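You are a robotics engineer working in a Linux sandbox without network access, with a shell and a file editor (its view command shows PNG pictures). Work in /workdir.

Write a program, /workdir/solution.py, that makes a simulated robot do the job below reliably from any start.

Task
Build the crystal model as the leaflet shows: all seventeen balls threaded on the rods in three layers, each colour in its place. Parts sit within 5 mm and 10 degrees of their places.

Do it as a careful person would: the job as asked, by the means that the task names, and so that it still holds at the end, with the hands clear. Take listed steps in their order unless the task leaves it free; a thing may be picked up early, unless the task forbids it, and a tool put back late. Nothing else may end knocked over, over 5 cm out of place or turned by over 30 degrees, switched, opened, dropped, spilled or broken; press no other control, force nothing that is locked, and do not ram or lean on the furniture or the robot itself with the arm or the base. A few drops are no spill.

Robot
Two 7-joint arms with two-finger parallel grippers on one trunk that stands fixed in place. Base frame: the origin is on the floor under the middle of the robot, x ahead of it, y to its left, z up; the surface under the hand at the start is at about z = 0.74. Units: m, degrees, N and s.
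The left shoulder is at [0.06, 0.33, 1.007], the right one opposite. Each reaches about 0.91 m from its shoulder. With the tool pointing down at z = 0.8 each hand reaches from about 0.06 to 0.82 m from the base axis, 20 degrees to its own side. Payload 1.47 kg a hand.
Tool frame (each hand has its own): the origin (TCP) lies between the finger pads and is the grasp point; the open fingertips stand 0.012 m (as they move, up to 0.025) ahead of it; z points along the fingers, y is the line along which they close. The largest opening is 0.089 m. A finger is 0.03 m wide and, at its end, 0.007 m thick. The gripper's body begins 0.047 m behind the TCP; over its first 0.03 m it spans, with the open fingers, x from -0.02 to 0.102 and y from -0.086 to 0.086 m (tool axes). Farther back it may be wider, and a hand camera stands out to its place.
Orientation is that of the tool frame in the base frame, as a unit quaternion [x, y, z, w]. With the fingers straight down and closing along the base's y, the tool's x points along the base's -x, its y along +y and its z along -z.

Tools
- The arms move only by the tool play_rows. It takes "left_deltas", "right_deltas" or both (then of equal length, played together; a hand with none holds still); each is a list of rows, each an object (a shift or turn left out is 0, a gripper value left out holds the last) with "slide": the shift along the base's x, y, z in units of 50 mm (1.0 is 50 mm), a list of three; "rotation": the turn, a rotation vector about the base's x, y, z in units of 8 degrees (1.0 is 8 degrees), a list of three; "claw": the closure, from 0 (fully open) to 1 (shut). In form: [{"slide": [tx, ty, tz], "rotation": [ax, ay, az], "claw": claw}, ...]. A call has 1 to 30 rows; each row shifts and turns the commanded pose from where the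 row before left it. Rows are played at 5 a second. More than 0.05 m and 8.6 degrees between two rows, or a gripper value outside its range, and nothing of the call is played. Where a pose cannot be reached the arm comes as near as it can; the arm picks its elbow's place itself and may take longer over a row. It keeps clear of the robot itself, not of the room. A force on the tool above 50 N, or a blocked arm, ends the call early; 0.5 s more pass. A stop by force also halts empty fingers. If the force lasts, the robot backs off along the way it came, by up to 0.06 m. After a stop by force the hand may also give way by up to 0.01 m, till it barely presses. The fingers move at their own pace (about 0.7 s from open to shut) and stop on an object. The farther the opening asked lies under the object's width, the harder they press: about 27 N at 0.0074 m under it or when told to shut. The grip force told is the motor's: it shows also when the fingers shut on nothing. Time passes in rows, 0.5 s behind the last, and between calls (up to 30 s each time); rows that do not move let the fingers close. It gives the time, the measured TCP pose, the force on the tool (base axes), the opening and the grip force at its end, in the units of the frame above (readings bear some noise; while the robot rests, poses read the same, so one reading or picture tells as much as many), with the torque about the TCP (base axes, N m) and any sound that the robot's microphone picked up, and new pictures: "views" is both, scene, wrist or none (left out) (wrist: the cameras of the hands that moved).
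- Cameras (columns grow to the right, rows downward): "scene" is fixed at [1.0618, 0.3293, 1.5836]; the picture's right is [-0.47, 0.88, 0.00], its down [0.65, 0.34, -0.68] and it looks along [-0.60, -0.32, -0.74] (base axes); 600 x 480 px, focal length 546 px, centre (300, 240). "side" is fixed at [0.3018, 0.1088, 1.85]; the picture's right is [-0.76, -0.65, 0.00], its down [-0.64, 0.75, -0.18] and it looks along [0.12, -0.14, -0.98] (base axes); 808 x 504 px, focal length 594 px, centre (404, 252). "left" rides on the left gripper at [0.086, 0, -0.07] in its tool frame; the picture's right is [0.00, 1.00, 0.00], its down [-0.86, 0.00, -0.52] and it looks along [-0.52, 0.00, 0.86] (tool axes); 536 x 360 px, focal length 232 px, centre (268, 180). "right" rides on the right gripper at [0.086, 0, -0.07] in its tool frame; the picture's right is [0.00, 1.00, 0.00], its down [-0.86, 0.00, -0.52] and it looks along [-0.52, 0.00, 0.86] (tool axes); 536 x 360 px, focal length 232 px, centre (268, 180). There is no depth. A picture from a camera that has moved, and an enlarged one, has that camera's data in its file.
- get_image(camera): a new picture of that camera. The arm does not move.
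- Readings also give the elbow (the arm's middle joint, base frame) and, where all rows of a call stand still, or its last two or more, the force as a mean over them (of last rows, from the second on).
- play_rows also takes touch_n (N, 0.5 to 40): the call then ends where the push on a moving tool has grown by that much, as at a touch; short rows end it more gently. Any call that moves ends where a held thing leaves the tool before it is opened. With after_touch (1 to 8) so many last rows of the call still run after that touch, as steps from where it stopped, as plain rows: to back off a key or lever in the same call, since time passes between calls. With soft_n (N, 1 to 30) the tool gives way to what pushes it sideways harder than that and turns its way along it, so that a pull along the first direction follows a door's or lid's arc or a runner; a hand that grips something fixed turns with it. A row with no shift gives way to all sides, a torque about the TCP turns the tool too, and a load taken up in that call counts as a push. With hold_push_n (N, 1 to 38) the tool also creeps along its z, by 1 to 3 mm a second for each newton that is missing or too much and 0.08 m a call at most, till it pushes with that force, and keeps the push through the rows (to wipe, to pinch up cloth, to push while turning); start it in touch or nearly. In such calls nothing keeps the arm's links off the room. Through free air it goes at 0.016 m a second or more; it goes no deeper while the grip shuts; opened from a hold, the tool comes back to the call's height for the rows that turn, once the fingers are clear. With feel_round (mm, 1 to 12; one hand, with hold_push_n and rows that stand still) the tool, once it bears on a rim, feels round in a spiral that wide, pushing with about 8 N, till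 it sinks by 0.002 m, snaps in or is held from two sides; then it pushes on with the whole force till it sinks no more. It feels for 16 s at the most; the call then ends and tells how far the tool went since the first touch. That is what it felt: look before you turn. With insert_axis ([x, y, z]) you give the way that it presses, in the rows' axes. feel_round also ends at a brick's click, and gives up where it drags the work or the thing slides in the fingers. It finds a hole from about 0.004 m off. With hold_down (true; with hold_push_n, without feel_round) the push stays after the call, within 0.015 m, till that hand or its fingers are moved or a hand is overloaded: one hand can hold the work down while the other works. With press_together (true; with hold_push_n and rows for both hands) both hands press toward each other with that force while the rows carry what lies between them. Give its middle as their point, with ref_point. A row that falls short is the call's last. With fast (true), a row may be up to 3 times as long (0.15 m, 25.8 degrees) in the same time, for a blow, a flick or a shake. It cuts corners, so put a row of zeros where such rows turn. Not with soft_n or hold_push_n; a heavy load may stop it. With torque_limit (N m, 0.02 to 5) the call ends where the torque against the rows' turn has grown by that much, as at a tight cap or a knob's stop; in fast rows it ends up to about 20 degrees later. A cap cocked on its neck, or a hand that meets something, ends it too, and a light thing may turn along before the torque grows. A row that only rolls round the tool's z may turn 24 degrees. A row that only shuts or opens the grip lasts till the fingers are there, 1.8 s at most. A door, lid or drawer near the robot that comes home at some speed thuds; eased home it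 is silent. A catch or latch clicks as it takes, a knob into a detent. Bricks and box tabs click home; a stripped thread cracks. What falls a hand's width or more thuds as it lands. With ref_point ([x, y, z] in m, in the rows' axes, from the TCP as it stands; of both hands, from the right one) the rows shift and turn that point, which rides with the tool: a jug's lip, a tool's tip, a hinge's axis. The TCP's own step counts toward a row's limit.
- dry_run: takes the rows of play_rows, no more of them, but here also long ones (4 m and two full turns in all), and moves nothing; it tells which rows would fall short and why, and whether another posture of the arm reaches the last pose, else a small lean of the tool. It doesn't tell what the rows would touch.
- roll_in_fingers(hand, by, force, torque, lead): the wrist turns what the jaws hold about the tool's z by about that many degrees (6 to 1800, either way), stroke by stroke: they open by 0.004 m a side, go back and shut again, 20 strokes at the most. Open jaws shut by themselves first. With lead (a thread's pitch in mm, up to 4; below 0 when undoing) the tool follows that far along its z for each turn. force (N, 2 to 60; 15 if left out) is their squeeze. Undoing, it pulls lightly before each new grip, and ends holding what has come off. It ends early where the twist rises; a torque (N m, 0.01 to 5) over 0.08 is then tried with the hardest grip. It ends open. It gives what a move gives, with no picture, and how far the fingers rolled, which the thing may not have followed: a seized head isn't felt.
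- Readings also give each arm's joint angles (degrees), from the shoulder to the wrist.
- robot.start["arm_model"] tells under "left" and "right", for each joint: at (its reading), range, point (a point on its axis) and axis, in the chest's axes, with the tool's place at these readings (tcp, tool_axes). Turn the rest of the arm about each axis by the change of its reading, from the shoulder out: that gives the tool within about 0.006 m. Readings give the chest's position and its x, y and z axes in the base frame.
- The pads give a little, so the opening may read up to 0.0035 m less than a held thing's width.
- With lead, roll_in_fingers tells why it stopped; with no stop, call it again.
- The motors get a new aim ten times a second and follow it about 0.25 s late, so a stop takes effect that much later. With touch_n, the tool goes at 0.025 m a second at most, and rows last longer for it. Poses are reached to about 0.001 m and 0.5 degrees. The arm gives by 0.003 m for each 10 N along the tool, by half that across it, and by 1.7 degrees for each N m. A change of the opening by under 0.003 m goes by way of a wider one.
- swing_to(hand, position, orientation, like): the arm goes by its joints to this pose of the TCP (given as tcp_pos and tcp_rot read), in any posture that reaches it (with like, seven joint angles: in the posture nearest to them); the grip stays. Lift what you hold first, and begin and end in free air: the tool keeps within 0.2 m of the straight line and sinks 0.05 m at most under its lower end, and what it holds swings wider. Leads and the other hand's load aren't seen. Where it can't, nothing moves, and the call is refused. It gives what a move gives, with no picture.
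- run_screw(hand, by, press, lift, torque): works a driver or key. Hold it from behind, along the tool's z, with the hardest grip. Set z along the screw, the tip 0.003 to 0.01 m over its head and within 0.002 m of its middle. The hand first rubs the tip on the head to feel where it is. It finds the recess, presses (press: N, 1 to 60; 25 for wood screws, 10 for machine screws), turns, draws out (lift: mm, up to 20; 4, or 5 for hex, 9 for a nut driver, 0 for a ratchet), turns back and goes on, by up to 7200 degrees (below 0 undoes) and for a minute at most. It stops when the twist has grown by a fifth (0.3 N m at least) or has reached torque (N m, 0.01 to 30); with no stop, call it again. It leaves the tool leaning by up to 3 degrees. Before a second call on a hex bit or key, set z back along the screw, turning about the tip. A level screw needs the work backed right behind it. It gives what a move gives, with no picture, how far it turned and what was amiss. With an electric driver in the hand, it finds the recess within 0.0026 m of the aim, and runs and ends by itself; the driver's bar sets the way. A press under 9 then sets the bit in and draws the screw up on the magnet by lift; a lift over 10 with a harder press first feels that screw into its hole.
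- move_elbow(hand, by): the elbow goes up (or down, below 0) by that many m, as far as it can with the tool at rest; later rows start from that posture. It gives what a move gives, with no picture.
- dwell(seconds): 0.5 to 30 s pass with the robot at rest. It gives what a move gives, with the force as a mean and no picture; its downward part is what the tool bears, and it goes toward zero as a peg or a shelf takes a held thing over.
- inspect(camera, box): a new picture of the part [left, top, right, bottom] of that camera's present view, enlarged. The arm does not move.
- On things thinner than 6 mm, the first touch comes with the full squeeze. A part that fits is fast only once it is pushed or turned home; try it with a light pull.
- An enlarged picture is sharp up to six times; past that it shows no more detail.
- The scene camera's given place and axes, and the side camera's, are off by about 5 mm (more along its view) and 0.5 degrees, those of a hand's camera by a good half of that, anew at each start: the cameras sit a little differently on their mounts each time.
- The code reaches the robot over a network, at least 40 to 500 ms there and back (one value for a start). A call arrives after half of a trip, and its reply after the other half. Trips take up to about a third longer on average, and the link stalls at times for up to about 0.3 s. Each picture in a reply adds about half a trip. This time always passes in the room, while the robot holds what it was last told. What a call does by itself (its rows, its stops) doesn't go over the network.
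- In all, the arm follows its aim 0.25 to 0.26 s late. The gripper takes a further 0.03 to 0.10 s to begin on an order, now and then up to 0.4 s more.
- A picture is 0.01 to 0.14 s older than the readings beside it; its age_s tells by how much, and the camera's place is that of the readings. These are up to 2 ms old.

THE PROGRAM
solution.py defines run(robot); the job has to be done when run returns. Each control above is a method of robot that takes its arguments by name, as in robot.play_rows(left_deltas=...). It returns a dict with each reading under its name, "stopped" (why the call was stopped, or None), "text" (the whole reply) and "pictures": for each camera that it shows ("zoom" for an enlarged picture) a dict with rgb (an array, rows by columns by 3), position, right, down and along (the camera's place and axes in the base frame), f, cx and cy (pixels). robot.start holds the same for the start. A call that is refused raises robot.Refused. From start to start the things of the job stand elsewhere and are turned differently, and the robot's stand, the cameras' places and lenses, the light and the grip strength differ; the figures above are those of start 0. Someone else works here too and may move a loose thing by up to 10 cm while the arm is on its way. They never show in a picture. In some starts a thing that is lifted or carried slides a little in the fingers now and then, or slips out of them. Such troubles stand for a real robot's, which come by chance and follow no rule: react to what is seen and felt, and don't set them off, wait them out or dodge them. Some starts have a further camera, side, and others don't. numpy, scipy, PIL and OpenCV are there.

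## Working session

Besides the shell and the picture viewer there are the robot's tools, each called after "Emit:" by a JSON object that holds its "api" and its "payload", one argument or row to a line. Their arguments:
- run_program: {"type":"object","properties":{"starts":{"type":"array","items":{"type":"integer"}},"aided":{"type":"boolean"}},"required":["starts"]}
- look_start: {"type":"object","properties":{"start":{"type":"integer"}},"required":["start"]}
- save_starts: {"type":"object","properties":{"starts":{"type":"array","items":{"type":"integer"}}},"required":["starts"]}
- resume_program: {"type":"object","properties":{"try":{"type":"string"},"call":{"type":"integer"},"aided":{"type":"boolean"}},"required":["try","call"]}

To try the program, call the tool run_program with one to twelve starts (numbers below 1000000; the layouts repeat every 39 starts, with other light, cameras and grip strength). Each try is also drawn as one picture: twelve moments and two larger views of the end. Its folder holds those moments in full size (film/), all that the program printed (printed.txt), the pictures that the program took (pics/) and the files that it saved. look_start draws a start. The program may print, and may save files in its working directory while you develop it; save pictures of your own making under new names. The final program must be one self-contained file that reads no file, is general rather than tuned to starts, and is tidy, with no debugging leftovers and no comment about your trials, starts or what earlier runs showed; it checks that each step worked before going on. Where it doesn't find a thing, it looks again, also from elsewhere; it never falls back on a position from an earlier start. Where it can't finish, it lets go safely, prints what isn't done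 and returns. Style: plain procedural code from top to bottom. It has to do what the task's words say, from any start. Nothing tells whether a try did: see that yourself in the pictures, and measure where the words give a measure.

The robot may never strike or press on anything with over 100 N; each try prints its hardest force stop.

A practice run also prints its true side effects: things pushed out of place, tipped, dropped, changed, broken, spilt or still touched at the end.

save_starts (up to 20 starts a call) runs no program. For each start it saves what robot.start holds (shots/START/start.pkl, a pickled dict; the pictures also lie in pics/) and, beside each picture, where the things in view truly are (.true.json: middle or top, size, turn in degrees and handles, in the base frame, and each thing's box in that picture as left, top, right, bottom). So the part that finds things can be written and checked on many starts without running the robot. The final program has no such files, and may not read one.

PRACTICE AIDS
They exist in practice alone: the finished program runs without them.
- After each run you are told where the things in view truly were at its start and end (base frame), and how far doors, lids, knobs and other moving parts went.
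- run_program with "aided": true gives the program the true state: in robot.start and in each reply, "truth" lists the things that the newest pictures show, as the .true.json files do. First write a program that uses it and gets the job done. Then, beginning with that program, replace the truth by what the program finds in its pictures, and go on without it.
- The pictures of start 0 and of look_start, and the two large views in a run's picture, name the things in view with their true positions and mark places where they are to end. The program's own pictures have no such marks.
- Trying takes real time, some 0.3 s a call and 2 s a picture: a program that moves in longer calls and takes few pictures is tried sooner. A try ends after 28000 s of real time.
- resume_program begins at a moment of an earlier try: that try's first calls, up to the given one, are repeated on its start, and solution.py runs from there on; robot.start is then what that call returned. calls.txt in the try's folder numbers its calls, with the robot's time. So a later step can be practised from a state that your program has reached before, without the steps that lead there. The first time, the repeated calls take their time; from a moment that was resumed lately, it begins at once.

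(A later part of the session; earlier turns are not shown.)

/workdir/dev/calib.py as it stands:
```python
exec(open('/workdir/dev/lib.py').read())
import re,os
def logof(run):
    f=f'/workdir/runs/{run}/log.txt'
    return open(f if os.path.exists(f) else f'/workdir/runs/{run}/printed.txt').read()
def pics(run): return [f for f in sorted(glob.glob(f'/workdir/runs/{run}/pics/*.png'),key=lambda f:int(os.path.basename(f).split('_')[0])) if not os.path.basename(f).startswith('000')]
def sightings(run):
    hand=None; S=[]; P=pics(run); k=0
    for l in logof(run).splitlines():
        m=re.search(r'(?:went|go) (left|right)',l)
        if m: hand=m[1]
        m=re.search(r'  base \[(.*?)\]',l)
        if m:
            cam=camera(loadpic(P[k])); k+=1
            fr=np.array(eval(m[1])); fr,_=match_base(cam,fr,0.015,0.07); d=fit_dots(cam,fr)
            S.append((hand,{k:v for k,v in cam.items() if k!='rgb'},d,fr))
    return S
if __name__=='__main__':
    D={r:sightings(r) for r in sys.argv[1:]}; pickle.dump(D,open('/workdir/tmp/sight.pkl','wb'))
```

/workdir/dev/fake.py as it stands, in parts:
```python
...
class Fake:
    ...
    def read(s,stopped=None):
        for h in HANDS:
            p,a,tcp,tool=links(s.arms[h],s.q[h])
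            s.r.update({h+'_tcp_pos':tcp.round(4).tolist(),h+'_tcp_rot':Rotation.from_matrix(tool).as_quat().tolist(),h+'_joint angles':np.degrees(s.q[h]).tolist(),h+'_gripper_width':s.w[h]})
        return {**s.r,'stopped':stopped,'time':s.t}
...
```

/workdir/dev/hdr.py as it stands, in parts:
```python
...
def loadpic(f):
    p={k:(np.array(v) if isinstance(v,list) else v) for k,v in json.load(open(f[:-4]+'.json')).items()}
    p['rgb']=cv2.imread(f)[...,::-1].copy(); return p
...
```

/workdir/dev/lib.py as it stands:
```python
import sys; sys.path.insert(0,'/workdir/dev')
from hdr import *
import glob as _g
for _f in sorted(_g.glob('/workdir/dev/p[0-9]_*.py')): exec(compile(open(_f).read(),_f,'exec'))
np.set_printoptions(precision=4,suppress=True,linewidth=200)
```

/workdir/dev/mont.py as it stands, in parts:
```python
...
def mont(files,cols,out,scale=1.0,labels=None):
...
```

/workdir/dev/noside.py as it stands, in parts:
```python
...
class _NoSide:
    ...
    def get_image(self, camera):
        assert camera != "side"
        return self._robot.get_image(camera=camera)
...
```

View /workdir/tmp/last.png

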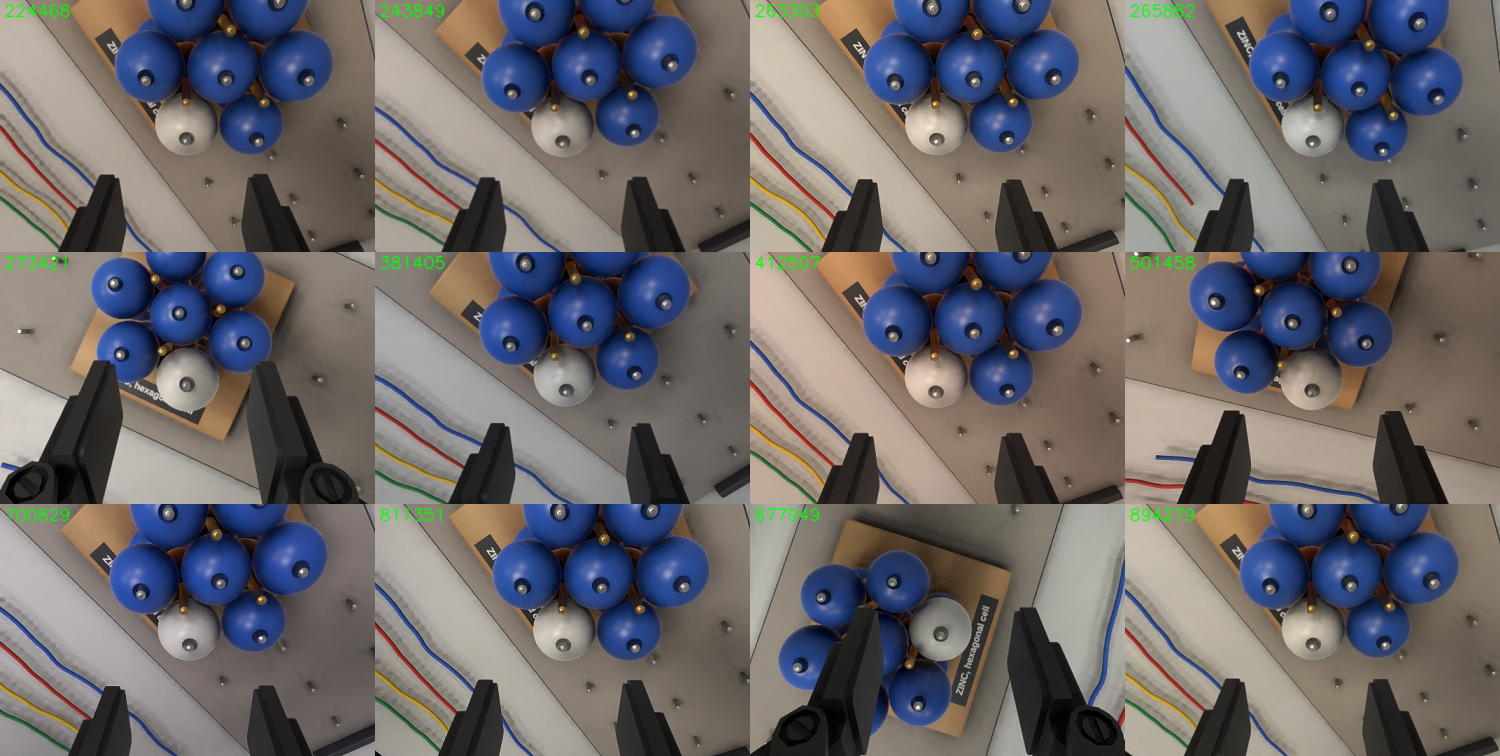

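View /workdir/runs/022_start243849/film.png

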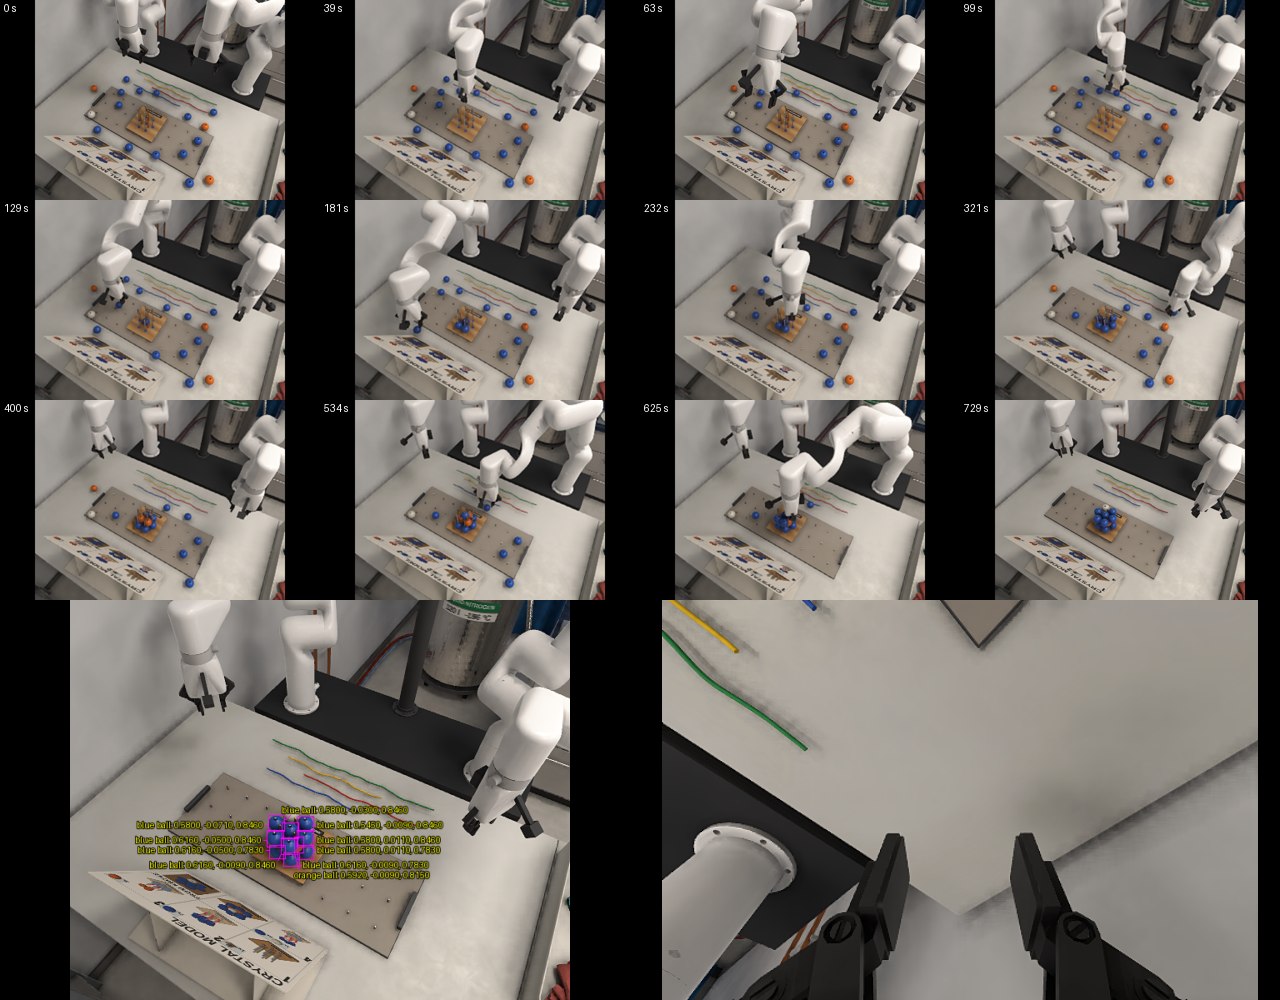

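Emit:
{"api": "run_program", "payload": {
  "starts": [393547,39262,473267,541930,223787,197894,348829,94932,435786,396812,782436,760764]
}}

```text
start 393547: the program ran to its end; ended at 490 s after 371 calls; force stops 0; side effects: none; picture: runs/023_start393547/film.png
truly, at the start (base frame, m): blue ball middle [0.694, 0.029, 0.767], turned -4.0 degrees; blue ball middle [0.435, 0.317, 0.759], turned 45.0 degrees; blue ball middle [0.663, -0.403, 0.759], turned -43.0 degrees; blue ball middle [0.64, 0.19, 0.767], turned -61.0 degrees; blue ball middle [0.712, 0.423, 0.759], turned 82.0 degrees; blue ball middle [0.673, -0.294, 0.768], turned -163.0 degrees; blue ball middle [0.718, 0.11, 0.76], turned 158.0 degrees; orange ball middle [0.405, -0.289, 0.759], turned 62.0 degrees; orange ball middle [0.325, 0.22, 0.759], turned -98.0 degrees; orange ball middle [0.751, 0.233, 0.759], turned 111.0 degrees; blue ball middle [0.52, -0.221, 0.768], turned -79.0 degrees; blue ball middle [0.287, -0.18, 0.76], turned 4.0 degrees; blue ball middle [0.512, -0.268, 0.767], turned -154.0 degrees; blue ball middle [0.606, 0.098, 0.767], turned -94.0 degrees; blue ball middle [0.522, 0.321, 0.759], turned 82.0 degrees; blue ball middle [0.721, -0.066, 0.76], turned 93.0 degrees
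truly, at the end (base frame, m): blue ball middle [0.58, -0.03, 0.783], turned -30.0 degrees; blue ball middle [0.58, 0.011, 0.846], turned 45.0 degrees; blue ball middle [0.616, -0.05, 0.846], turned 6.0 degrees; blue ball middle [0.544, -0.051, 0.783], turned -78.0 degrees; blue ball middle [0.58, -0.071, 0.846], turned 33.0 degrees; blue ball middle [0.616, -0.01, 0.846], turned 147.0 degrees; blue ball middle [0.58, -0.071, 0.783], turned -100.0 degrees; orange ball middle [0.592, -0.01, 0.815], turned 64.0 degrees; orange ball middle [0.592, -0.051, 0.815], turned -106.0 degrees; orange ball middle [0.556, -0.03, 0.815], turned 61.0 degrees; blue ball middle [0.58, 0.011, 0.783], turned -15.0 degrees; blue ball middle [0.616, -0.05, 0.783], turned -4.0 degrees; blue ball middle [0.544, -0.01, 0.783], turned -130.0 degrees; blue ball middle [0.616, -0.01, 0.783], turned -78.0 degrees; blue ball middle [0.58, -0.03, 0.846], turned 87.0 degrees; blue ball middle [0.544, -0.009, 0.846], turned -141.0 degrees
All 17 balls were seen in their places.

start 39262: the program ran to its end; ended at 490 s after 332 calls; force stops 0; side effects: none; picture: runs/023_start39262/film.png
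truly, at the start (base frame, m): blue ball middle [0.503, -0.161, 0.767], turned -172.0 degrees; blue ball middle [0.417, 0.079, 0.759], turned -139.0 degrees; blue ball middle [0.646, -0.154, 0.767], turned -150.0 degrees; blue ball middle [0.721, 0.13, 0.759], turned -83.0 degrees; blue ball middle [0.477, 0.297, 0.767], turned 28.0 degrees; blue ball middle [0.648, -0.228, 0.767], turned 108.0 degrees; blue ball middle [0.72, 0.513, 0.76], turned -3.0 degrees; orange ball middle [0.673, -0.373, 0.759], turned 101.0 degrees; orange ball middle [0.603, 0.276, 0.767], turned -52.0 degrees; orange ball middle [0.805, 0.313, 0.759], turned 65.0 degrees; blue ball middle [0.468, -0.278, 0.767], turned 126.0 degrees; blue ball middle [0.366, -0.125, 0.759], turned -43.0 degrees; blue ball middle [0.67, -0.296, 0.767], turned -62.0 degrees; blue ball middle [0.422, 0.217, 0.759], turned -117.0 degrees; blue ball middle [0.754, -0.055, 0.76], turned 123.0 degrees; blue ball middle [0.691, 0.023, 0.767], turned -172.0 degrees
truly, at the end (base frame, m): blue ball middle [0.544, 0.0, 0.783], turned -175.0 degrees; blue ball middle [0.58, 0.061, 0.783], turned 174.0 degrees; blue ball middle [0.616, 0.04, 0.783], turned -140.0 degrees; blue ball middle [0.615, 0.0, 0.783], turned -87.0 degrees; blue ball middle [0.58, 0.02, 0.846], turned 30.0 degrees; blue ball middle [0.544, 0.041, 0.846], turned 133.0 degrees; blue ball middle [0.616, 0.041, 0.846], turned 5.0 degrees; orange ball middle [0.592, 0.041, 0.815], turned 100.0 degrees; orange ball middle [0.592, -0.001, 0.815], turned -57.0 degrees; orange ball middle [0.556, 0.02, 0.815], turned 22.0 degrees; blue ball middle [0.544, 0.041, 0.783], turned 117.0 degrees; blue ball middle [0.616, 0.0, 0.846], turned -91.0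 degrees; blue ball middle [0.58, -0.021, 0.846], turned -61.0 degrees; blue ball middle [0.58, -0.021, 0.783], turned 168.0 degrees; blue ball middle [0.58, 0.061, 0.846], turned 125.0 degrees; blue ball middle [0.58, 0.02, 0.783], turned -122.0 degrees
All 17 balls were seen in their places.

start 473267: the program ran to its end; ended at 562 s after 436 calls; force stops 0; side effects: none; picture: runs/023_start473267/film.png
truly, at the start (base frame, m): blue ball middle [0.718, 0.099, 0.759], turned 82.0 degrees; blue ball middle [0.611, 0.374, 0.759], turned 81.0 degrees; blue ball middle [0.662, -0.201, 0.767], turned 93.0 degrees; blue ball middle [0.733, 0.199, 0.76], turned 142.0 degrees; blue ball middle [0.579, 0.196, 0.768], turned -127.0 degrees; blue ball middle [0.334, -0.209, 0.759], turned -20.0 degrees; blue ball middle [0.722, -0.074, 0.76], turned 71.0 degrees; orange ball middle [0.558, -0.43, 0.759], turned 72.0 degrees; orange ball middle [0.512, 0.272, 0.767], turned 171.0 degrees; orange ball middle [0.793, 0.272, 0.759], turned 45.0 degrees; blue ball middle [0.364, -0.271, 0.759], turned 74.0 degrees; blue ball middle [0.541, -0.159, 0.767], turned 38.0 degrees; blue ball middle [0.332, -0.375, 0.759], turned -129.0 degrees; blue ball middle [0.418, 0.15, 0.759], turned -44.0 degrees; blue ball middle [0.409, 0.291, 0.759], turned -118.0 degrees; blue ball middle [0.43, 0.078, 0.759], turned -54.0 degrees
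truly, at the end (base frame, m): blue ball middle [0.616, -0.05, 0.783], turned 59.0 degrees; blue ball middle [0.58, -0.071, 0.846], turned 19.0 degrees; blue ball middle [0.544, -0.009, 0.846], turned 129.0 degrees; blue ball middle [0.616, -0.009, 0.846], turned -83.0 degrees; blue ball middle [0.58, -0.071, 0.783], turned 90.0 degrees; blue ball middle [0.58, -0.03, 0.783], turned 77.0 degrees; orange ball middle [0.592, -0.009, 0.815], turned 74.0 degrees; orange ball middle [0.592, -0.05, 0.815], turned 127.0 degrees; orange ball middle [0.556, -0.03, 0.815], turned -40.0 degrees; blue ball middle [0.545, -0.009, 0.783], turned 140.0 degrees; blue ball middle [0.616, -0.05, 0.846], turned -31.0 degrees; blue ball middle [0.58, 0.011, 0.846], turned -177.0 degrees; blue ball middle [0.58, -0.03, 0.846], turned -59.0 degrees; white ball middle [0.545, -0.051, 0.846], turned 150.0 degrees; laundry basket middle [0.435, 0.725, 0.785], turned 0.0 degrees
All 17 balls were seen in their places.

start 541930: the program ran to its end; ended at 572 s after 359 calls; force stops 0; side effects: none; picture: runs/023_start541930/film.png
truly, at the start (base frame, m): blue ball middle [0.71, -0.224, 0.767], turned 86.0 degrees; blue ball middle [0.601, 0.32, 0.759], turned -45.0 degrees; blue ball middle [0.829, -0.34, 0.759], turned 162.0 degrees; blue ball middle [0.523, -0.075, 0.759], turned -84.0 degrees; blue ball middle [0.734, 0.198, 0.767], turned -42.0 degrees; blue ball middle [0.743, -0.377, 0.767], turned -26.0 degrees; blue ball middle [0.716, 0.038, 0.767], turned -13.0 degrees; orange ball middle [0.528, -0.226, 0.759], turned 167.0 degrees; orange ball middle [0.702, 0.313, 0.759], turned 134.0 degrees; orange ball middle [0.661, 0.135, 0.768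], turned -158.0 degrees; blue ball middle [0.646, -0.37, 0.767], turned -79.0 degrees; blue ball middle [0.492, -0.447, 0.759], turned -112.0 degrees; blue ball middle [0.621, -0.23, 0.767], turned 8.0 degrees; blue ball middle [0.85, 0.249, 0.759], turned -109.0 degrees; blue ball middle [0.493, 0.133, 0.759], turned -58.0 degrees; blue ball middle [0.474, 0.204, 0.759], turned -13.0 degrees
truly, at the end (base frame, m): blue ball middle [0.716, -0.059, 0.783], turned 99.0 degrees; blue ball middle [0.68, -0.121, 0.846], turned -37.0 degrees; blue ball middle [0.644, -0.1, 0.783], turned 157.0 degrees; blue ball middle [0.68, -0.038, 0.783], turned -76.0 degrees; blue ball middle [0.716, -0.059, 0.846], turned -35.0 degrees; blue ball middle [0.644, -0.059, 0.783], turned 19.0 degrees; blue ball middle [0.68, -0.08, 0.783], turned 54.0 degrees; orange ball middle [0.692, -0.059, 0.815], turned 145.0 degrees; orange ball middle [0.656, -0.08, 0.815], turned 28.0 degrees; orange ball middle [0.692, -0.1, 0.815], turned -119.0 degrees; blue ball middle [0.68, -0.121, 0.783], turned -78.0 degrees; blue ball middle [0.644, -0.059, 0.846], turned 159.0 degrees; blue ball middle [0.715, -0.1, 0.783], turned 12.0 degrees; blue ball middle [0.716, -0.1, 0.846], turned -99.0 degrees; blue ball middle [0.68, -0.08, 0.846], turned 31.0 degrees; blue ball middle [0.68, -0.038, 0.846], turned 12.0 degrees
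All 17 balls were seen in their places.

start 223787: the program ran to its end; ended at 547 s after 397 calls; force stops 0; side effects: cm ball03 on the floor; picture: runs/023_start223787/film.png
truly, at the start (base frame, m): blue ball middle [0.482, -0.055, 0.759], turned -107.0 degrees; blue ball middle [0.598, 0.259, 0.767], turned -117.0 degrees; blue ball middle [0.777, -0.011, 0.76], turned 29.0 degrees; blue ball middle [0.747, -0.084, 0.767], turned 138.0 degrees; blue ball middle [0.428, 0.206, 0.759], turned -80.0 degrees; blue ball middle [0.724, -0.255, 0.767], turned 75.0 degrees; blue ball middle [0.803, 0.129, 0.76], turned -18.0 degrees; orange ball middle [0.382, -0.279, 0.759], turned 46.0 degrees; orange ball middle [0.725, 0.333, 0.759], turned 139.0 degrees; orange ball middle [0.768, 0.258, 0.759], turned -178.0 degrees; blue ball middle [0.621, -0.395, 0.759], turned 87.0 degrees; blue ball middle [0.74, -0.322, 0.767], turned 43.0 degrees; blue ball middle [0.74, -0.171, 0.767], turned -123.0 degrees; blue ball middle [0.575, 0.086, 0.767], turned -20.0 degrees; blue ball middle [0.484, -0.12, 0.759], turned 97.0 degrees; blue ball middle [0.612, 0.376, 0.759], turned -149.0 degrees
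truly, at the end (base frame, m): blue ball middle [0.63, -0.071, 0.783], turned -100.0 degrees; blue ball middle [0.63, -0.071, 0.846], turned 174.0 degrees; blue ball middle [0.22, -0.566, 0.02], turned 107.0 degrees; blue ball middle [0.666, -0.009, 0.783], turned 125.0 degrees; blue ball middle [0.594, -0.05, 0.783], turned -65.0 degrees; blue ball middle [0.594, -0.009, 0.783], turned 76.0 degrees; blue ball middle [0.63, 0.011, 0.846], turned 44.0 degrees; orange ball middle [0.606, -0.03, 0.815], turned 30.0 degrees; orange ball middle [0.642, -0.05, 0.815], turned 131.0 degrees; orange ball middle [0.642, -0.009, 0.815], turned 135.0 degrees; blue ball middle [0.666, -0.009, 0.846], turned 59.0 degrees; blue ball middle [0.63, -0.03, 0.846], turned 40.0 degrees; blue ball middle [0.666, -0.05, 0.783], turned -132.0 degrees; blue ball middle [0.63, -0.03, 0.783], turned -38.0 degrees; blue ball middle [0.63, 0.011, 0.783], turned 82.0 degrees; blue ball middle [0.666, -0.05, 0.846], turned -144.0 degrees
Not done: 2 of the 17 balls are not in place (no loose blue ball is to be seen).

start 197894: the program ran to its end; ended at 541 s after 408 calls; force stops 0; side effects: none; picture: runs/023_start197894/film.png
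truly, at the start (base frame, m): blue ball middle [0.54, -0.115, 0.767], turned -113.0 degrees; blue ball middle [0.526, 0.442, 0.759], turned -86.0 degrees; blue ball middle [0.61, -0.269, 0.767], turned -155.0 degrees; blue ball middle [0.566, 0.252, 0.767], turned -147.0 degrees; blue ball middle [0.468, 0.179, 0.767], turned -163.0 degrees; blue ball middle [0.385, -0.252, 0.759], turned -164.0 degrees; blue ball middle [0.693, 0.142, 0.767], turned 21.0 degrees; orange ball middle [0.634, -0.111, 0.767], turned -61.0 degrees; orange ball middle [0.831, 0.273, 0.76], turned -10.0 degrees; orange ball middle [0.325, 0.174, 0.759], turned -96.0 degrees; blue ball middle [0.683, -0.178, 0.767], turned 67.0 degrees; blue ball middle [0.398, -0.125, 0.76], turned -47.0 degrees; blue ball middle [0.606, -0.188, 0.767], turned 104.0 degrees; blue ball middle [0.697, 0.237, 0.767], turned -170.0 degrees; blue ball middle [0.421, -0.006, 0.759], turned 1.0 degrees; blue ball middle [0.314, 0.267, 0.759], turned -82.0 degrees
truly, at the end (base frame, m): blue ball middle [0.616, 0.04, 0.783], turned -127.0 degrees; blue ball middle [0.616, 0.041, 0.846], turned -29.0 degrees; blue ball middle [0.58, -0.021, 0.846], turned -154.0 degrees; blue ball middle [0.545, 0.041, 0.783], turned -145.0 degrees; blue ball middle [0.616, 0.0, 0.783], turned -172.0 degrees; blue ball middle [0.545, 0.041, 0.846], turned -144.0 degrees; orange ball middle [0.592, 0.041, 0.815], turned -69.0 degrees; orange ball middle [0.556, 0.02, 0.815], turned -38.0 degrees; orange ball middle [0.592, 0.0, 0.815], turned -52.0 degrees; blue ball middle [0.58, 0.061, 0.783], turned 29.0 degrees; blue ball middle [0.58, 0.061, 0.846], turned -49.0 degrees; blue ball middle [0.616, 0.0, 0.846], turned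 87.0 degrees; blue ball middle [0.58, -0.021, 0.783], turned -37.0 degrees; blue ball middle [0.58, 0.02, 0.846], turned -59.0 degrees; white ball middle [0.545, -0.001, 0.846], turned -131.0 degrees; teal t-shirt middle [0.328, 0.772, 0.764]
All 17 balls were seen in their places.

start 348829: the program ran to its end; ended at 516 s after 402 calls; force stops 0; side effects: none; picture: runs/023_start348829/film.png
truly, at the start (base frame, m): blue ball middle [0.48, -0.464, 0.759], turned 173.0 degrees; blue ball middle [0.358, 0.17, 0.759], turned -93.0 degrees; blue ball middle [0.398, -0.192, 0.759], turned -43.0 degrees; blue ball middle [0.63, 0.128, 0.767], turned -7.0 degrees; blue ball middle [0.684, 0.318, 0.759], turned -124.0 degrees; blue ball middle [0.424, -0.32, 0.759], turned 157.0 degrees; blue ball middle [0.585, 0.326, 0.759], turned -25.0 degrees; orange ball middle [0.717, -0.268, 0.76], turned 157.0 degrees; orange ball middle [0.747, -0.06, 0.76], turned -84.0 degrees; orange ball middle [0.427, 0.023, 0.759], turned 112.0 degrees; blue ball middle [0.51, -0.192, 0.767], turned -96.0 degrees; blue ball middle [0.389, -0.05, 0.759], turned 132.0 degrees; blue ball middle [0.695, -0.132, 0.767], turned -70.0 degrees; blue ball middle [0.618, 0.189, 0.767], turned -66.0 degrees; blue ball middle [0.72, 0.189, 0.759], turned -39.0 degrees; blue ball middle [0.538, 0.089, 0.767], turned -72.0 degrees
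truly, at the end (base frame, m): blue ball middle [0.58, -0.08, 0.846], turned 169.0 degrees; blue ball middle [0.58, -0.121, 0.846], turned -99.0 degrees; blue ball middle [0.544, -0.059, 0.783], turned 13.0 degrees; blue ball middle [0.616, -0.1, 0.783], turned 4.0 degrees; blue ball middle [0.544, -0.059, 0.846], turned -98.0 degrees; blue ball middle [0.544, -0.1, 0.783], turned -166.0 degrees; blue ball middle [0.616, -0.059, 0.846], turned -103.0 degrees; orange ball middle [0.556, -0.08, 0.815], turned 100.0 degrees; orange ball middle [0.592, -0.1, 0.815], turned -82.0 degrees; orange ball middle [0.592, -0.059, 0.815], turned 117.0 degrees; blue ball middle [0.616, -0.059, 0.783], turned -16.0 degrees; blue ball middle [0.58, -0.08, 0.783], turned -69.0 degrees; blue ball middle [0.616, -0.1, 0.846], turned -60.0 degrees; blue ball middle [0.58, -0.039, 0.846], turned -76.0 degrees; blue ball middle [0.58, -0.039, 0.783], turned -107.0 degrees; white ball middle [0.545, -0.101, 0.846], turned 57.0 degrees
All 17 balls were seen in their places.

start 94932: the program ran to its end; ended at 548 s after 383 calls; force stops 0; side effects: none; picture: runs/023_start94932/film.png
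truly, at the start (base frame, m): blue ball middle [0.431, 0.014, 0.759], turned -18.0 degrees; blue ball middle [0.391, 0.142, 0.759], turned -108.0 degrees; blue ball middle [0.755, -0.279, 0.76], turned -135.0 degrees; blue ball middle [0.751, 0.249, 0.759], turned 177.0 degrees; blue ball middle [0.507, 0.224, 0.767], turned -134.0 degrees; blue ball middle [0.41, -0.429, 0.759], turned 3.0 degrees; blue ball middle [0.729, -0.058, 0.76], turned 137.0 degrees; orange ball middle [0.727, -0.398, 0.759], turned 179.0 degrees; orange ball middle [0.576, 0.097, 0.767], turned 4.0 degrees; orange ball middle [0.718, 0.102, 0.759], turned 173.0 degrees; blue ball middle [0.477, -0.32, 0.767], turned -15.0 degrees; blue ball middle [0.526, -0.459, 0.759], turned -131.0 degrees; blue ball middle [0.65, -0.405, 0.767], turned -16.0 degrees; blue ball middle [0.721, 0.18, 0.759], turned -121.0 degrees; blue ball middle [0.512, -0.248, 0.767], turned -177.0 degrees; blue ball middle [0.698, 0.027, 0.767], turned 134.0 degrees
truly, at the end (base frame, m): blue ball middle [0.616, -0.1, 0.783], turned -15.0 degrees; blue ball middle [0.58, -0.039, 0.846], turned -160.0 degrees; blue ball middle [0.58, -0.039, 0.783], turned 171.0 degrees; blue ball middle [0.58, -0.121, 0.846], turned 146.0 degrees; blue ball middle [0.616, -0.059, 0.846], turned 170.0 degrees; blue ball middle [0.545, -0.101, 0.783], turned 100.0 degrees; blue ball middle [0.545, -0.059, 0.846], turned 55.0 degrees; orange ball middle [0.592, -0.1, 0.815], turned 164.0 degrees; orange ball middle [0.592, -0.059, 0.815], turned -10.0 degrees; orange ball middle [0.556, -0.08, 0.815], turned 101.0 degrees; blue ball middle [0.58, -0.08, 0.846], turned -115.0 degrees; blue ball middle [0.544, -0.059, 0.783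], turned -78.0 degrees; blue ball middle [0.616, -0.1, 0.846], turned -129.0 degrees; blue ball middle [0.58, -0.08, 0.783], turned -150.0 degrees; blue ball middle [0.616, -0.06, 0.783], turned 126.0 degrees; white ball middle [0.545, -0.101, 0.846], turned 169.0 degrees
All 17 balls were seen in their places.

start 435786: the program ran to its end; ended at 497 s after 357 calls; force stops 0; side effects: none; picture: runs/023_start435786/film.png
truly, at the start (base frame, m): blue ball middle [0.331, 0.018, 0.759], turned 98.0 degrees; blue ball middle [0.652, 0.268, 0.767], turned -55.0 degrees; blue ball middle [0.717, -0.162, 0.759], turned -174.0 degrees; blue ball middle [0.698, 0.039, 0.767], turned 119.0 degrees; blue ball middle [0.356, 0.296, 0.759], turned 49.0 degrees; blue ball middle [0.668, -0.296, 0.767], turned 17.0 degrees; blue ball middle [0.75, -0.095, 0.76], turned 165.0 degrees; orange ball middle [0.519, -0.149, 0.767], turned 69.0 degrees; orange ball middle [0.74, 0.17, 0.76], turned -159.0 degrees; orange ball middle [0.476, 0.172, 0.767], turned -126.0 degrees; blue ball middle [0.593, -0.383, 0.759], turned 43.0 degrees; blue ball middle [0.375, -0.208, 0.759], turned -119.0 degrees; blue ball middle [0.399, -0.298, 0.759], turned -72.0 degrees; blue ball middle [0.564, 0.429, 0.759], turned 52.0 degrees; blue ball middle [0.55, 0.186, 0.767], turned -64.0 degrees; blue ball middle [0.39, -0.099, 0.759], turned -128.0 degrees
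truly, at the end (base frame, m): blue ball middle [0.58, 0.061, 0.783], turned 53.0 degrees; blue ball middle [0.616, 0.0, 0.783], turned -99.0 degrees; blue ball middle [0.616, 0.0, 0.846], turned -173.0 degrees; blue ball middle [0.58, 0.02, 0.783], turned 158.0 degrees; blue ball middle [0.58, -0.021, 0.783], turned -19.0 degrees; blue ball middle [0.58, 0.061, 0.846], turned -38.0 degrees; blue ball middle [0.544, 0.041, 0.846], turned 171.0 degrees; orange ball middle [0.592, 0.041, 0.815], turned 57.0 degrees; orange ball middle [0.556, 0.02, 0.815], turned 14.0 degrees; orange ball middle [0.592, 0.0, 0.815], turned -130.0 degrees; blue ball middle [0.58, -0.021, 0.846], turned 145.0 degrees; blue ball middle [0.545, 0.041, 0.783], turned -99.0 degrees; blue ball middle [0.616, 0.041, 0.846], turned -122.0 degrees; blue ball middle [0.58, 0.02, 0.846], turned 68.0 degrees; blue ball middle [0.616, 0.041, 0.783], turned -65.0 degrees; white ball middle [0.545, -0.001, 0.846], turned -18.0 degrees
All 17 balls were seen in their places.

start 396812: the program ran to its end; ended at 601 s after 374 calls; force stops 0; side effects: none; picture: runs/023_start396812/film.png
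truly, at the start (base frame, m): blue ball middle [0.631, 0.202, 0.767], turned -91.0 degrees; blue ball middle [0.348, 0.041, 0.759], turned -54.0 degrees; blue ball middle [0.739, -0.05, 0.759], turned -91.0 degrees; blue ball middle [0.693, 0.06, 0.767], turned -79.0 degrees; blue ball middle [0.417, 0.138, 0.759], turned -121.0 degrees; blue ball middle [0.634, -0.105, 0.767], turned -53.0 degrees; blue ball middle [0.413, 0.041, 0.759], turned 97.0 degrees; orange ball middle [0.473, -0.269, 0.767], turned 6.0 degrees; orange ball middle [0.567, 0.242, 0.767], turned -64.0 degrees; orange ball middle [0.76, 0.303, 0.759], turned 13.0 degrees; blue ball middle [0.647, -0.443, 0.759], turned 0.0 degrees; blue ball middle [0.327, -0.127, 0.759], turned 66.0 degrees; blue ball middle [0.439, -0.337, 0.759], turned 48.0 degrees; blue ball middle [0.657, 0.437, 0.759], turned -125.0 degrees; blue ball middle [0.467, 0.408, 0.759], turned 166.0 degrees; blue ball middle [0.316, 0.253, 0.759], turned 164.0 degrees
truly, at the end (base frame, m): blue ball middle [0.58, 0.061, 0.783], turned -161.0 degrees; blue ball middle [0.545, -0.001, 0.783], turned -102.0 degrees; blue ball middle [0.544, 0.041, 0.846], turned -119.0 degrees; blue ball middle [0.58, 0.02, 0.783], turned -59.0 degrees; blue ball middle [0.545, 0.041, 0.783], turned -69.0 degrees; blue ball middle [0.615, 0.04, 0.783], turned -54.0 degrees; blue ball middle [0.58, -0.021, 0.783], turned 32.0 degrees; orange ball middle [0.556, 0.02, 0.815], turned 0.0 degrees; orange ball middle [0.592, 0.041, 0.815], turned -54.0 degrees; orange ball middle [0.592, 0.0, 0.815], turned -34.0 degrees; blue ball middle [0.58, -0.021, 0.846], turned 10.0 degrees; blue ball middle [0.58, 0.02, 0.846], turned 65.0 degrees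; blue ball middle [0.58, 0.061, 0.846], turned 64.0 degrees; blue ball middle [0.616, 0.0, 0.846], turned -120.0 degrees; blue ball middle [0.616, 0.041, 0.846], turned -154.0 degrees; blue ball middle [0.616, 0.0, 0.783], turned -155.0 degrees
All 17 balls were seen in their places.

start 782436: the program ran to its end; ended at 556 s after 417 calls; force stops 0; side effects: none; picture: runs/023_start782436/film.png
truly, at the start (base frame, m): blue ball middle [0.414, -0.282, 0.759], turned 44.0 degrees; blue ball middle [0.694, 0.041, 0.767], turned -56.0 degrees; blue ball middle [0.555, 0.143, 0.767], turned -105.0 degrees; blue ball middle [0.717, 0.209, 0.759], turned -97.0 degrees; blue ball middle [0.337, 0.173, 0.759], turned 94.0 degrees; blue ball middle [0.496, -0.364, 0.759], turned 143.0 degrees; blue ball middle [0.424, 0.096, 0.759], turned 26.0 degrees; orange ball middle [0.412, -0.116, 0.759], turned -2.0 degrees; orange ball middle [0.382, 0.308, 0.76], turned 95.0 degrees; orange ball middle [0.343, 0.325, 0.759], turned 58.0 degrees; blue ball middle [0.679, -0.273, 0.767], turned 146.0 degrees; blue ball middle [0.347, -0.123, 0.759], turned -128.0 degrees; blue ball middle [0.522, -0.268, 0.767], turned 4.0 degrees; blue ball middle [0.571, 0.376, 0.759], turned -83.0 degrees; blue ball middle [0.739, 0.13, 0.76], turned 95.0 degrees; blue ball middle [0.427, -0.051, 0.759], turned 82.0 degrees
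truly, at the end (base frame, m): blue ball middle [0.616, 0.0, 0.846], turned 51.0 degrees; blue ball middle [0.616, 0.04, 0.783], turned -128.0 degrees; blue ball middle [0.58, -0.021, 0.846], turned -87.0 degrees; blue ball middle [0.545, 0.0, 0.783], turned 46.0 degrees; blue ball middle [0.58, 0.061, 0.846], turned 172.0 degrees; blue ball middle [0.58, -0.021, 0.783], turned -56.0 degrees; orange ball middle [0.556, 0.02, 0.815], turned 17.0 degrees; orange ball middle [0.592, 0.041, 0.815], turned 14.0 degrees; orange ball middle [0.592, 0.0, 0.815], turned 51.0 degrees; blue ball middle [0.616, 0.041, 0.846], turned 159.0 degrees; blue ball middle [0.58, 0.02, 0.846], turned -123.0 degrees; blue ball middle [0.544, 0.041, 0.783], turned 10.0 degrees; blue ball middle [0.616, 0.0, 0.783], turned -170.0 degrees; blue ball middle [0.544, 0.041, 0.847], turned -173.0 degrees; blue ball middle [0.58, 0.061, 0.783], turned 30.0 degrees; white ball middle [0.545, -0.001, 0.847], turned -152.0 degrees
All 17 balls were seen in their places.

start 760764: the program ran to its end; ended at 535 s after 370 calls; force stops 0; side effects: none; picture: runs/023_start760764/film.png
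truly, at the start (base frame, m): blue ball middle [0.526, -0.053, 0.767], turned -23.0 degrees; blue ball middle [0.429, 0.215, 0.759], turned 20.0 degrees; blue ball middle [0.655, -0.065, 0.767], turned -90.0 degrees; blue ball middle [0.687, 0.232, 0.767], turned -127.0 degrees; blue ball middle [0.778, 0.34, 0.759], turned -180.0 degrees; blue ball middle [0.461, -0.234, 0.767], turned 125.0 degrees; blue ball middle [0.43, 0.06, 0.759], turned -88.0 degrees; orange ball middle [0.643, -0.118, 0.767], turned 2.0 degrees; orange ball middle [0.651, 0.381, 0.767], turned 98.0 degrees; orange ball middle [0.387, 0.293, 0.759], turned 96.0 degrees; blue ball middle [0.408, -0.111, 0.759], turned -140.0 degrees; blue ball middle [0.696, -0.228, 0.767], turned -38.0 degrees; blue ball middle [0.742, 0.004, 0.759], turned 48.0 degrees; blue ball middle [0.563, 0.252, 0.767], turned 149.0 degrees; blue ball middle [0.376, -0.015, 0.759], turned -120.0 degrees; blue ball middle [0.563, 0.481, 0.759], turned -62.0 degrees
truly, at the end (base frame, m): blue ball middle [0.616, 0.09, 0.783], turned -64.0 degrees; blue ball middle [0.545, 0.049, 0.783], turned -81.0 degrees; blue ball middle [0.58, 0.07, 0.783], turned -7.0 degrees; blue ball middle [0.615, 0.05, 0.784], turned -123.0 degrees; blue ball middle [0.616, 0.09, 0.846], turned -169.0 degrees; blue ball middle [0.58, 0.111, 0.846], turned 99.0 degrees; blue ball middle [0.544, 0.091, 0.783], turned -79.0 degrees; orange ball middle [0.592, 0.091, 0.815], turned 33.0 degrees; orange ball middle [0.592, 0.05, 0.815], turned 78.0 degrees; orange ball middle [0.556, 0.07, 0.815], turned 102.0 degrees; blue ball middle [0.58, 0.029, 0.846], turned -36.0 degrees; blue ball middle [0.545, 0.091, 0.846], turned 26.0 degrees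; blue ball middle [0.58, 0.111, 0.783], turned 121.0 degrees; blue ball middle [0.58, 0.029, 0.783], turned 151.0 degrees; blue ball middle [0.58, 0.07, 0.846], turned -124.0 degrees; blue ball middle [0.616, 0.049, 0.846], turned -34.0 degrees
All 17 balls were seen in their places.
```

```bash
cd /workdir; for r in runs/023_*; do echo $r $(grep -c dwell $r/calls.txt); done; grep -n -B22 -A6 dwell runs/023_start223787/calls.txt | cut -d- -f2- | tr '\n' ';'; echo; ls runs/023_start223787/pics/*.png | xargs -n1 basename | tail -40 | tr '\n' ' '; ls runs/023_start223787/film
```

```text
runs/023_start197894 0
runs/023_start223787 2
runs/023_start348829 0
runs/023_start39262 0
runs/023_start393547 0
runs/023_start396812 0
runs/023_start435786 0
runs/023_start473267 0
runs/023_start541930 1
runs/023_start760764 2
runs/023_start782436 1
runs/023_start94932 1
121 165.4 s play_rows;122 166.7 s play_rows;123 166.8 s inspect;124 169.9 s play_rows;125 170.1 s inspect;126 171.8 s play_rows;127 172.6 s play_rows;128 174.6 s play_rows;129 175.7 s play_rows;130 176.9 s play_rows;131 177.1 s inspect;132 179.7 s play_rows;133 179.8 s get_image;134 180.2 s inspect;135 183.1 s play_rows;136 184.5 s play_rows;137 185.3 s play_rows;138 186.4 s play_rows;139 187.7 s play_rows;140 187.8 s inspect;141 190.4 s play_rows;142 191.7 s play_rows;143:143 197.3 s dwell;144 197.6 s get_image;145 198.2 s get_image;146 198.9 s get_image;147 201.8 s play_rows;148 201.9 s get_image;149 202.2 s inspect;-;257 351.6 s play_rows;258 352.9 s play_rows;259 353.0 s inspect;260 357.7 s play_rows;261 357.9 s inspect;262 359.5 s play_rows;263 361.5 s play_rows;264 362.6 s play_rows;265 363.8 s play_rows;266 364.0 s inspect;267 366.4 s play_rows;268 366.5 s get_image;269 366.8 s inspect;270 369.6 s play_rows;271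 371.1 s play_rows;272 371.9 s play_rows;273 373.0 s play_rows;274 374.2 s play_rows;275 374.4 s inspect;276 379.0 s play_rows;277 379.8 s play_rows;278 381.1 s play_rows;279:279 386.7 s dwell;280 386.8 s get_image;281 387.4 s get_image;282 387.9 s get_image;283 390.9 s play_rows;284 393.2 s play_rows;285 393.4 s get_image;
331_zoom.png 333_zoom.png 340_zoom.png 342_left.png 343_zoom.png 345_left.png 346_zoom.png 352_zoom.png 355_zoom.png 360_zoom.png 362_left.png 363_zoom.png 368_zoom.png 370_zoom.png 378_zoom.png 379_scene.png 380_side.png 385_right.png 387_right.png 389_right.png 391_right.png 393_right.png 395_right.png 401_left.png 403_left.png 407_right.png 410_right.png 412_right.png 414_right.png 416_right.png 418_right.png 421_right.png 423_right.png 425_right.png 428_left.png 430_left.png 432_left.png 434_left.png 436_left.png 438_left.png 00_0s.png
01_24s.png
02_61s.png
03_84s.png
04_110s.png
05_138s.png
06_197s.png
07_234s.png
08_292s.png
09_370s.png
10_488s.png
11_547s.png
```

View /workdir/runs/023_start223787/film.png

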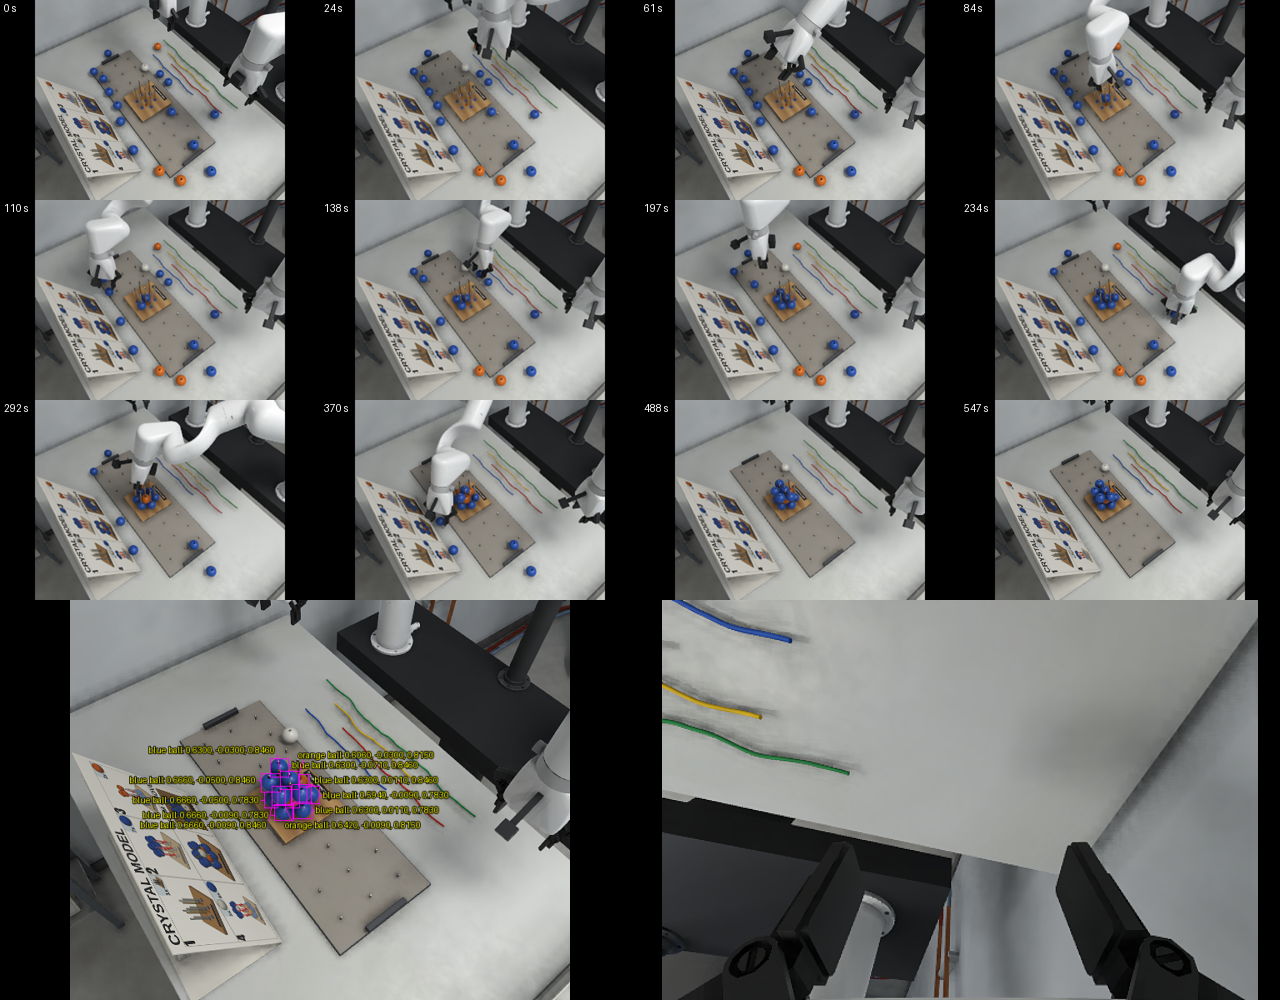

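```bash
cd /workdir; ls runs/023_start223787/pics/*.png | xargs -n1 basename | awk -F_ '$1>=298 && $1<=330' | tr '\n' ' '; python3 - <<'E'
exec(open('/workdir/dev/calib.py').read().split("if __name__")[0])
P=pics('023_start223787')
k=[i for i,f in enumerate(P) if 'scene' in f]
print([os.path.basename(P[i]) for i in k])
i=k[2]; S=P[i-3:i+3]
for f in S: print(os.path.basename(f), np.round(loadpic(f)['position'],3))
mont(S,3,'/workdir/tmp/m.png',0.7,[os.path.basename(f) for f in S])
E
```

```text
298_zoom.png 303_zoom.png 305_right.png 306_zoom.png 313_zoom.png 318_scene.png 319_side.png 320_right.png 323_left.png 324_zoom.png ['046_scene.png', '171_scene.png', '318_scene.png', '379_scene.png']
305_right.png [0.82  0.015 0.922]
306_zoom.png [0.82  0.015 0.922]
313_zoom.png [0.817 0.014 0.921]
318_scene.png [0.897 0.448 1.619]
319_side.png [0.225 0.183 2.13 ]
320_right.png [ 0.523 -0.064  0.966]
```

View /workdir/tmp/m.png

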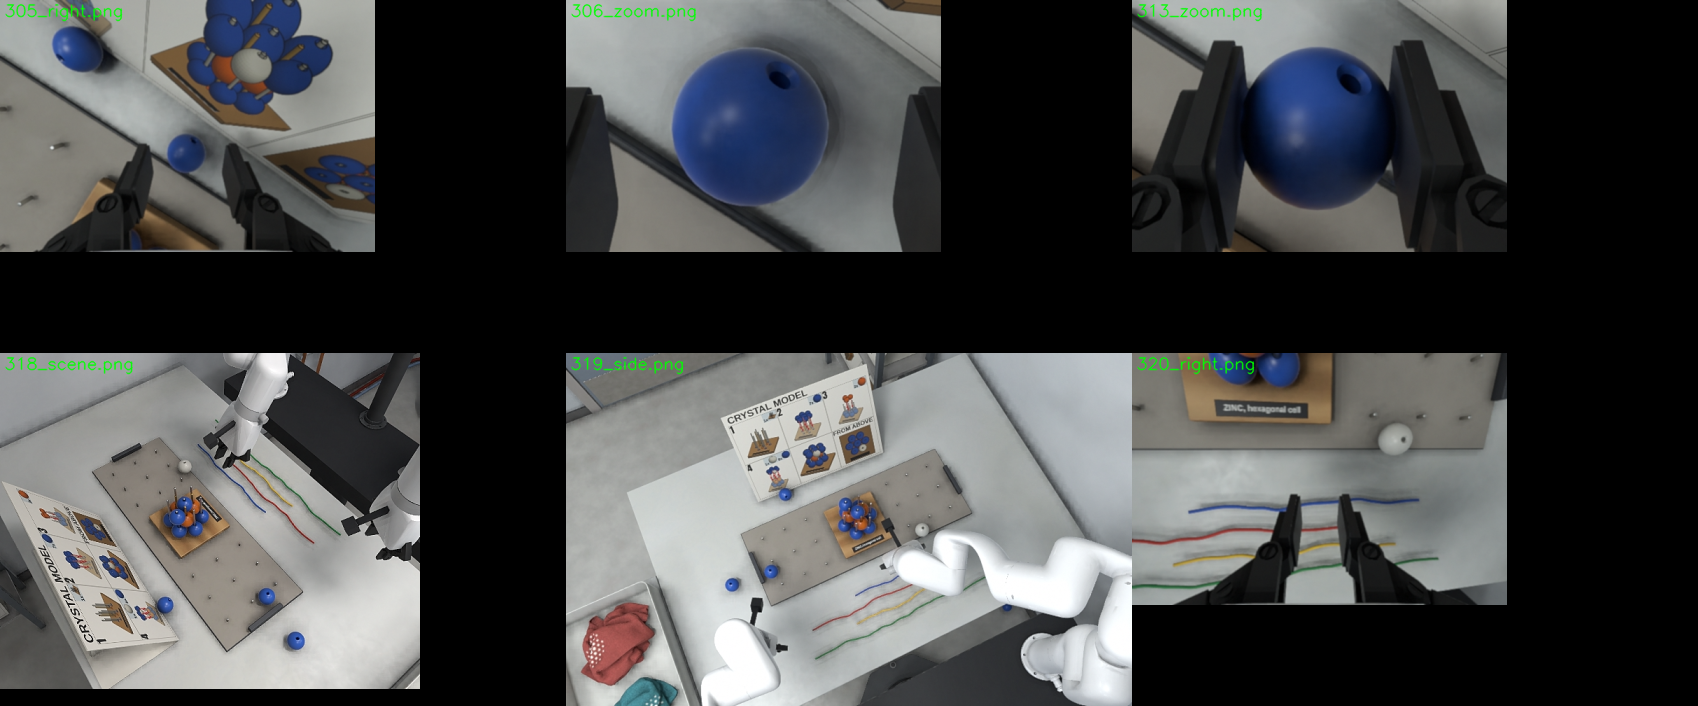

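```bash
cd /workdir; cmp solution.py bak/solution_022_final.py && cat > solution.py <<'E'
def run(robot):
    s = robot.start
    print(s["time"], s["stopped"], s["right_tcp_pos"], s["right_gripper_width"], s["text"][:400])
    for k in range(14):
        r = robot.get_image(camera="side")
        print(r.get("time"), [(t["name"][:1], t.get("middle") or t.get("centre")) for t in r.get("truth", []) if "blue" in t["name"] and (t.get("middle") or t.get("centre"))[0] < 0.57])
E
```

```text
(no output)
```

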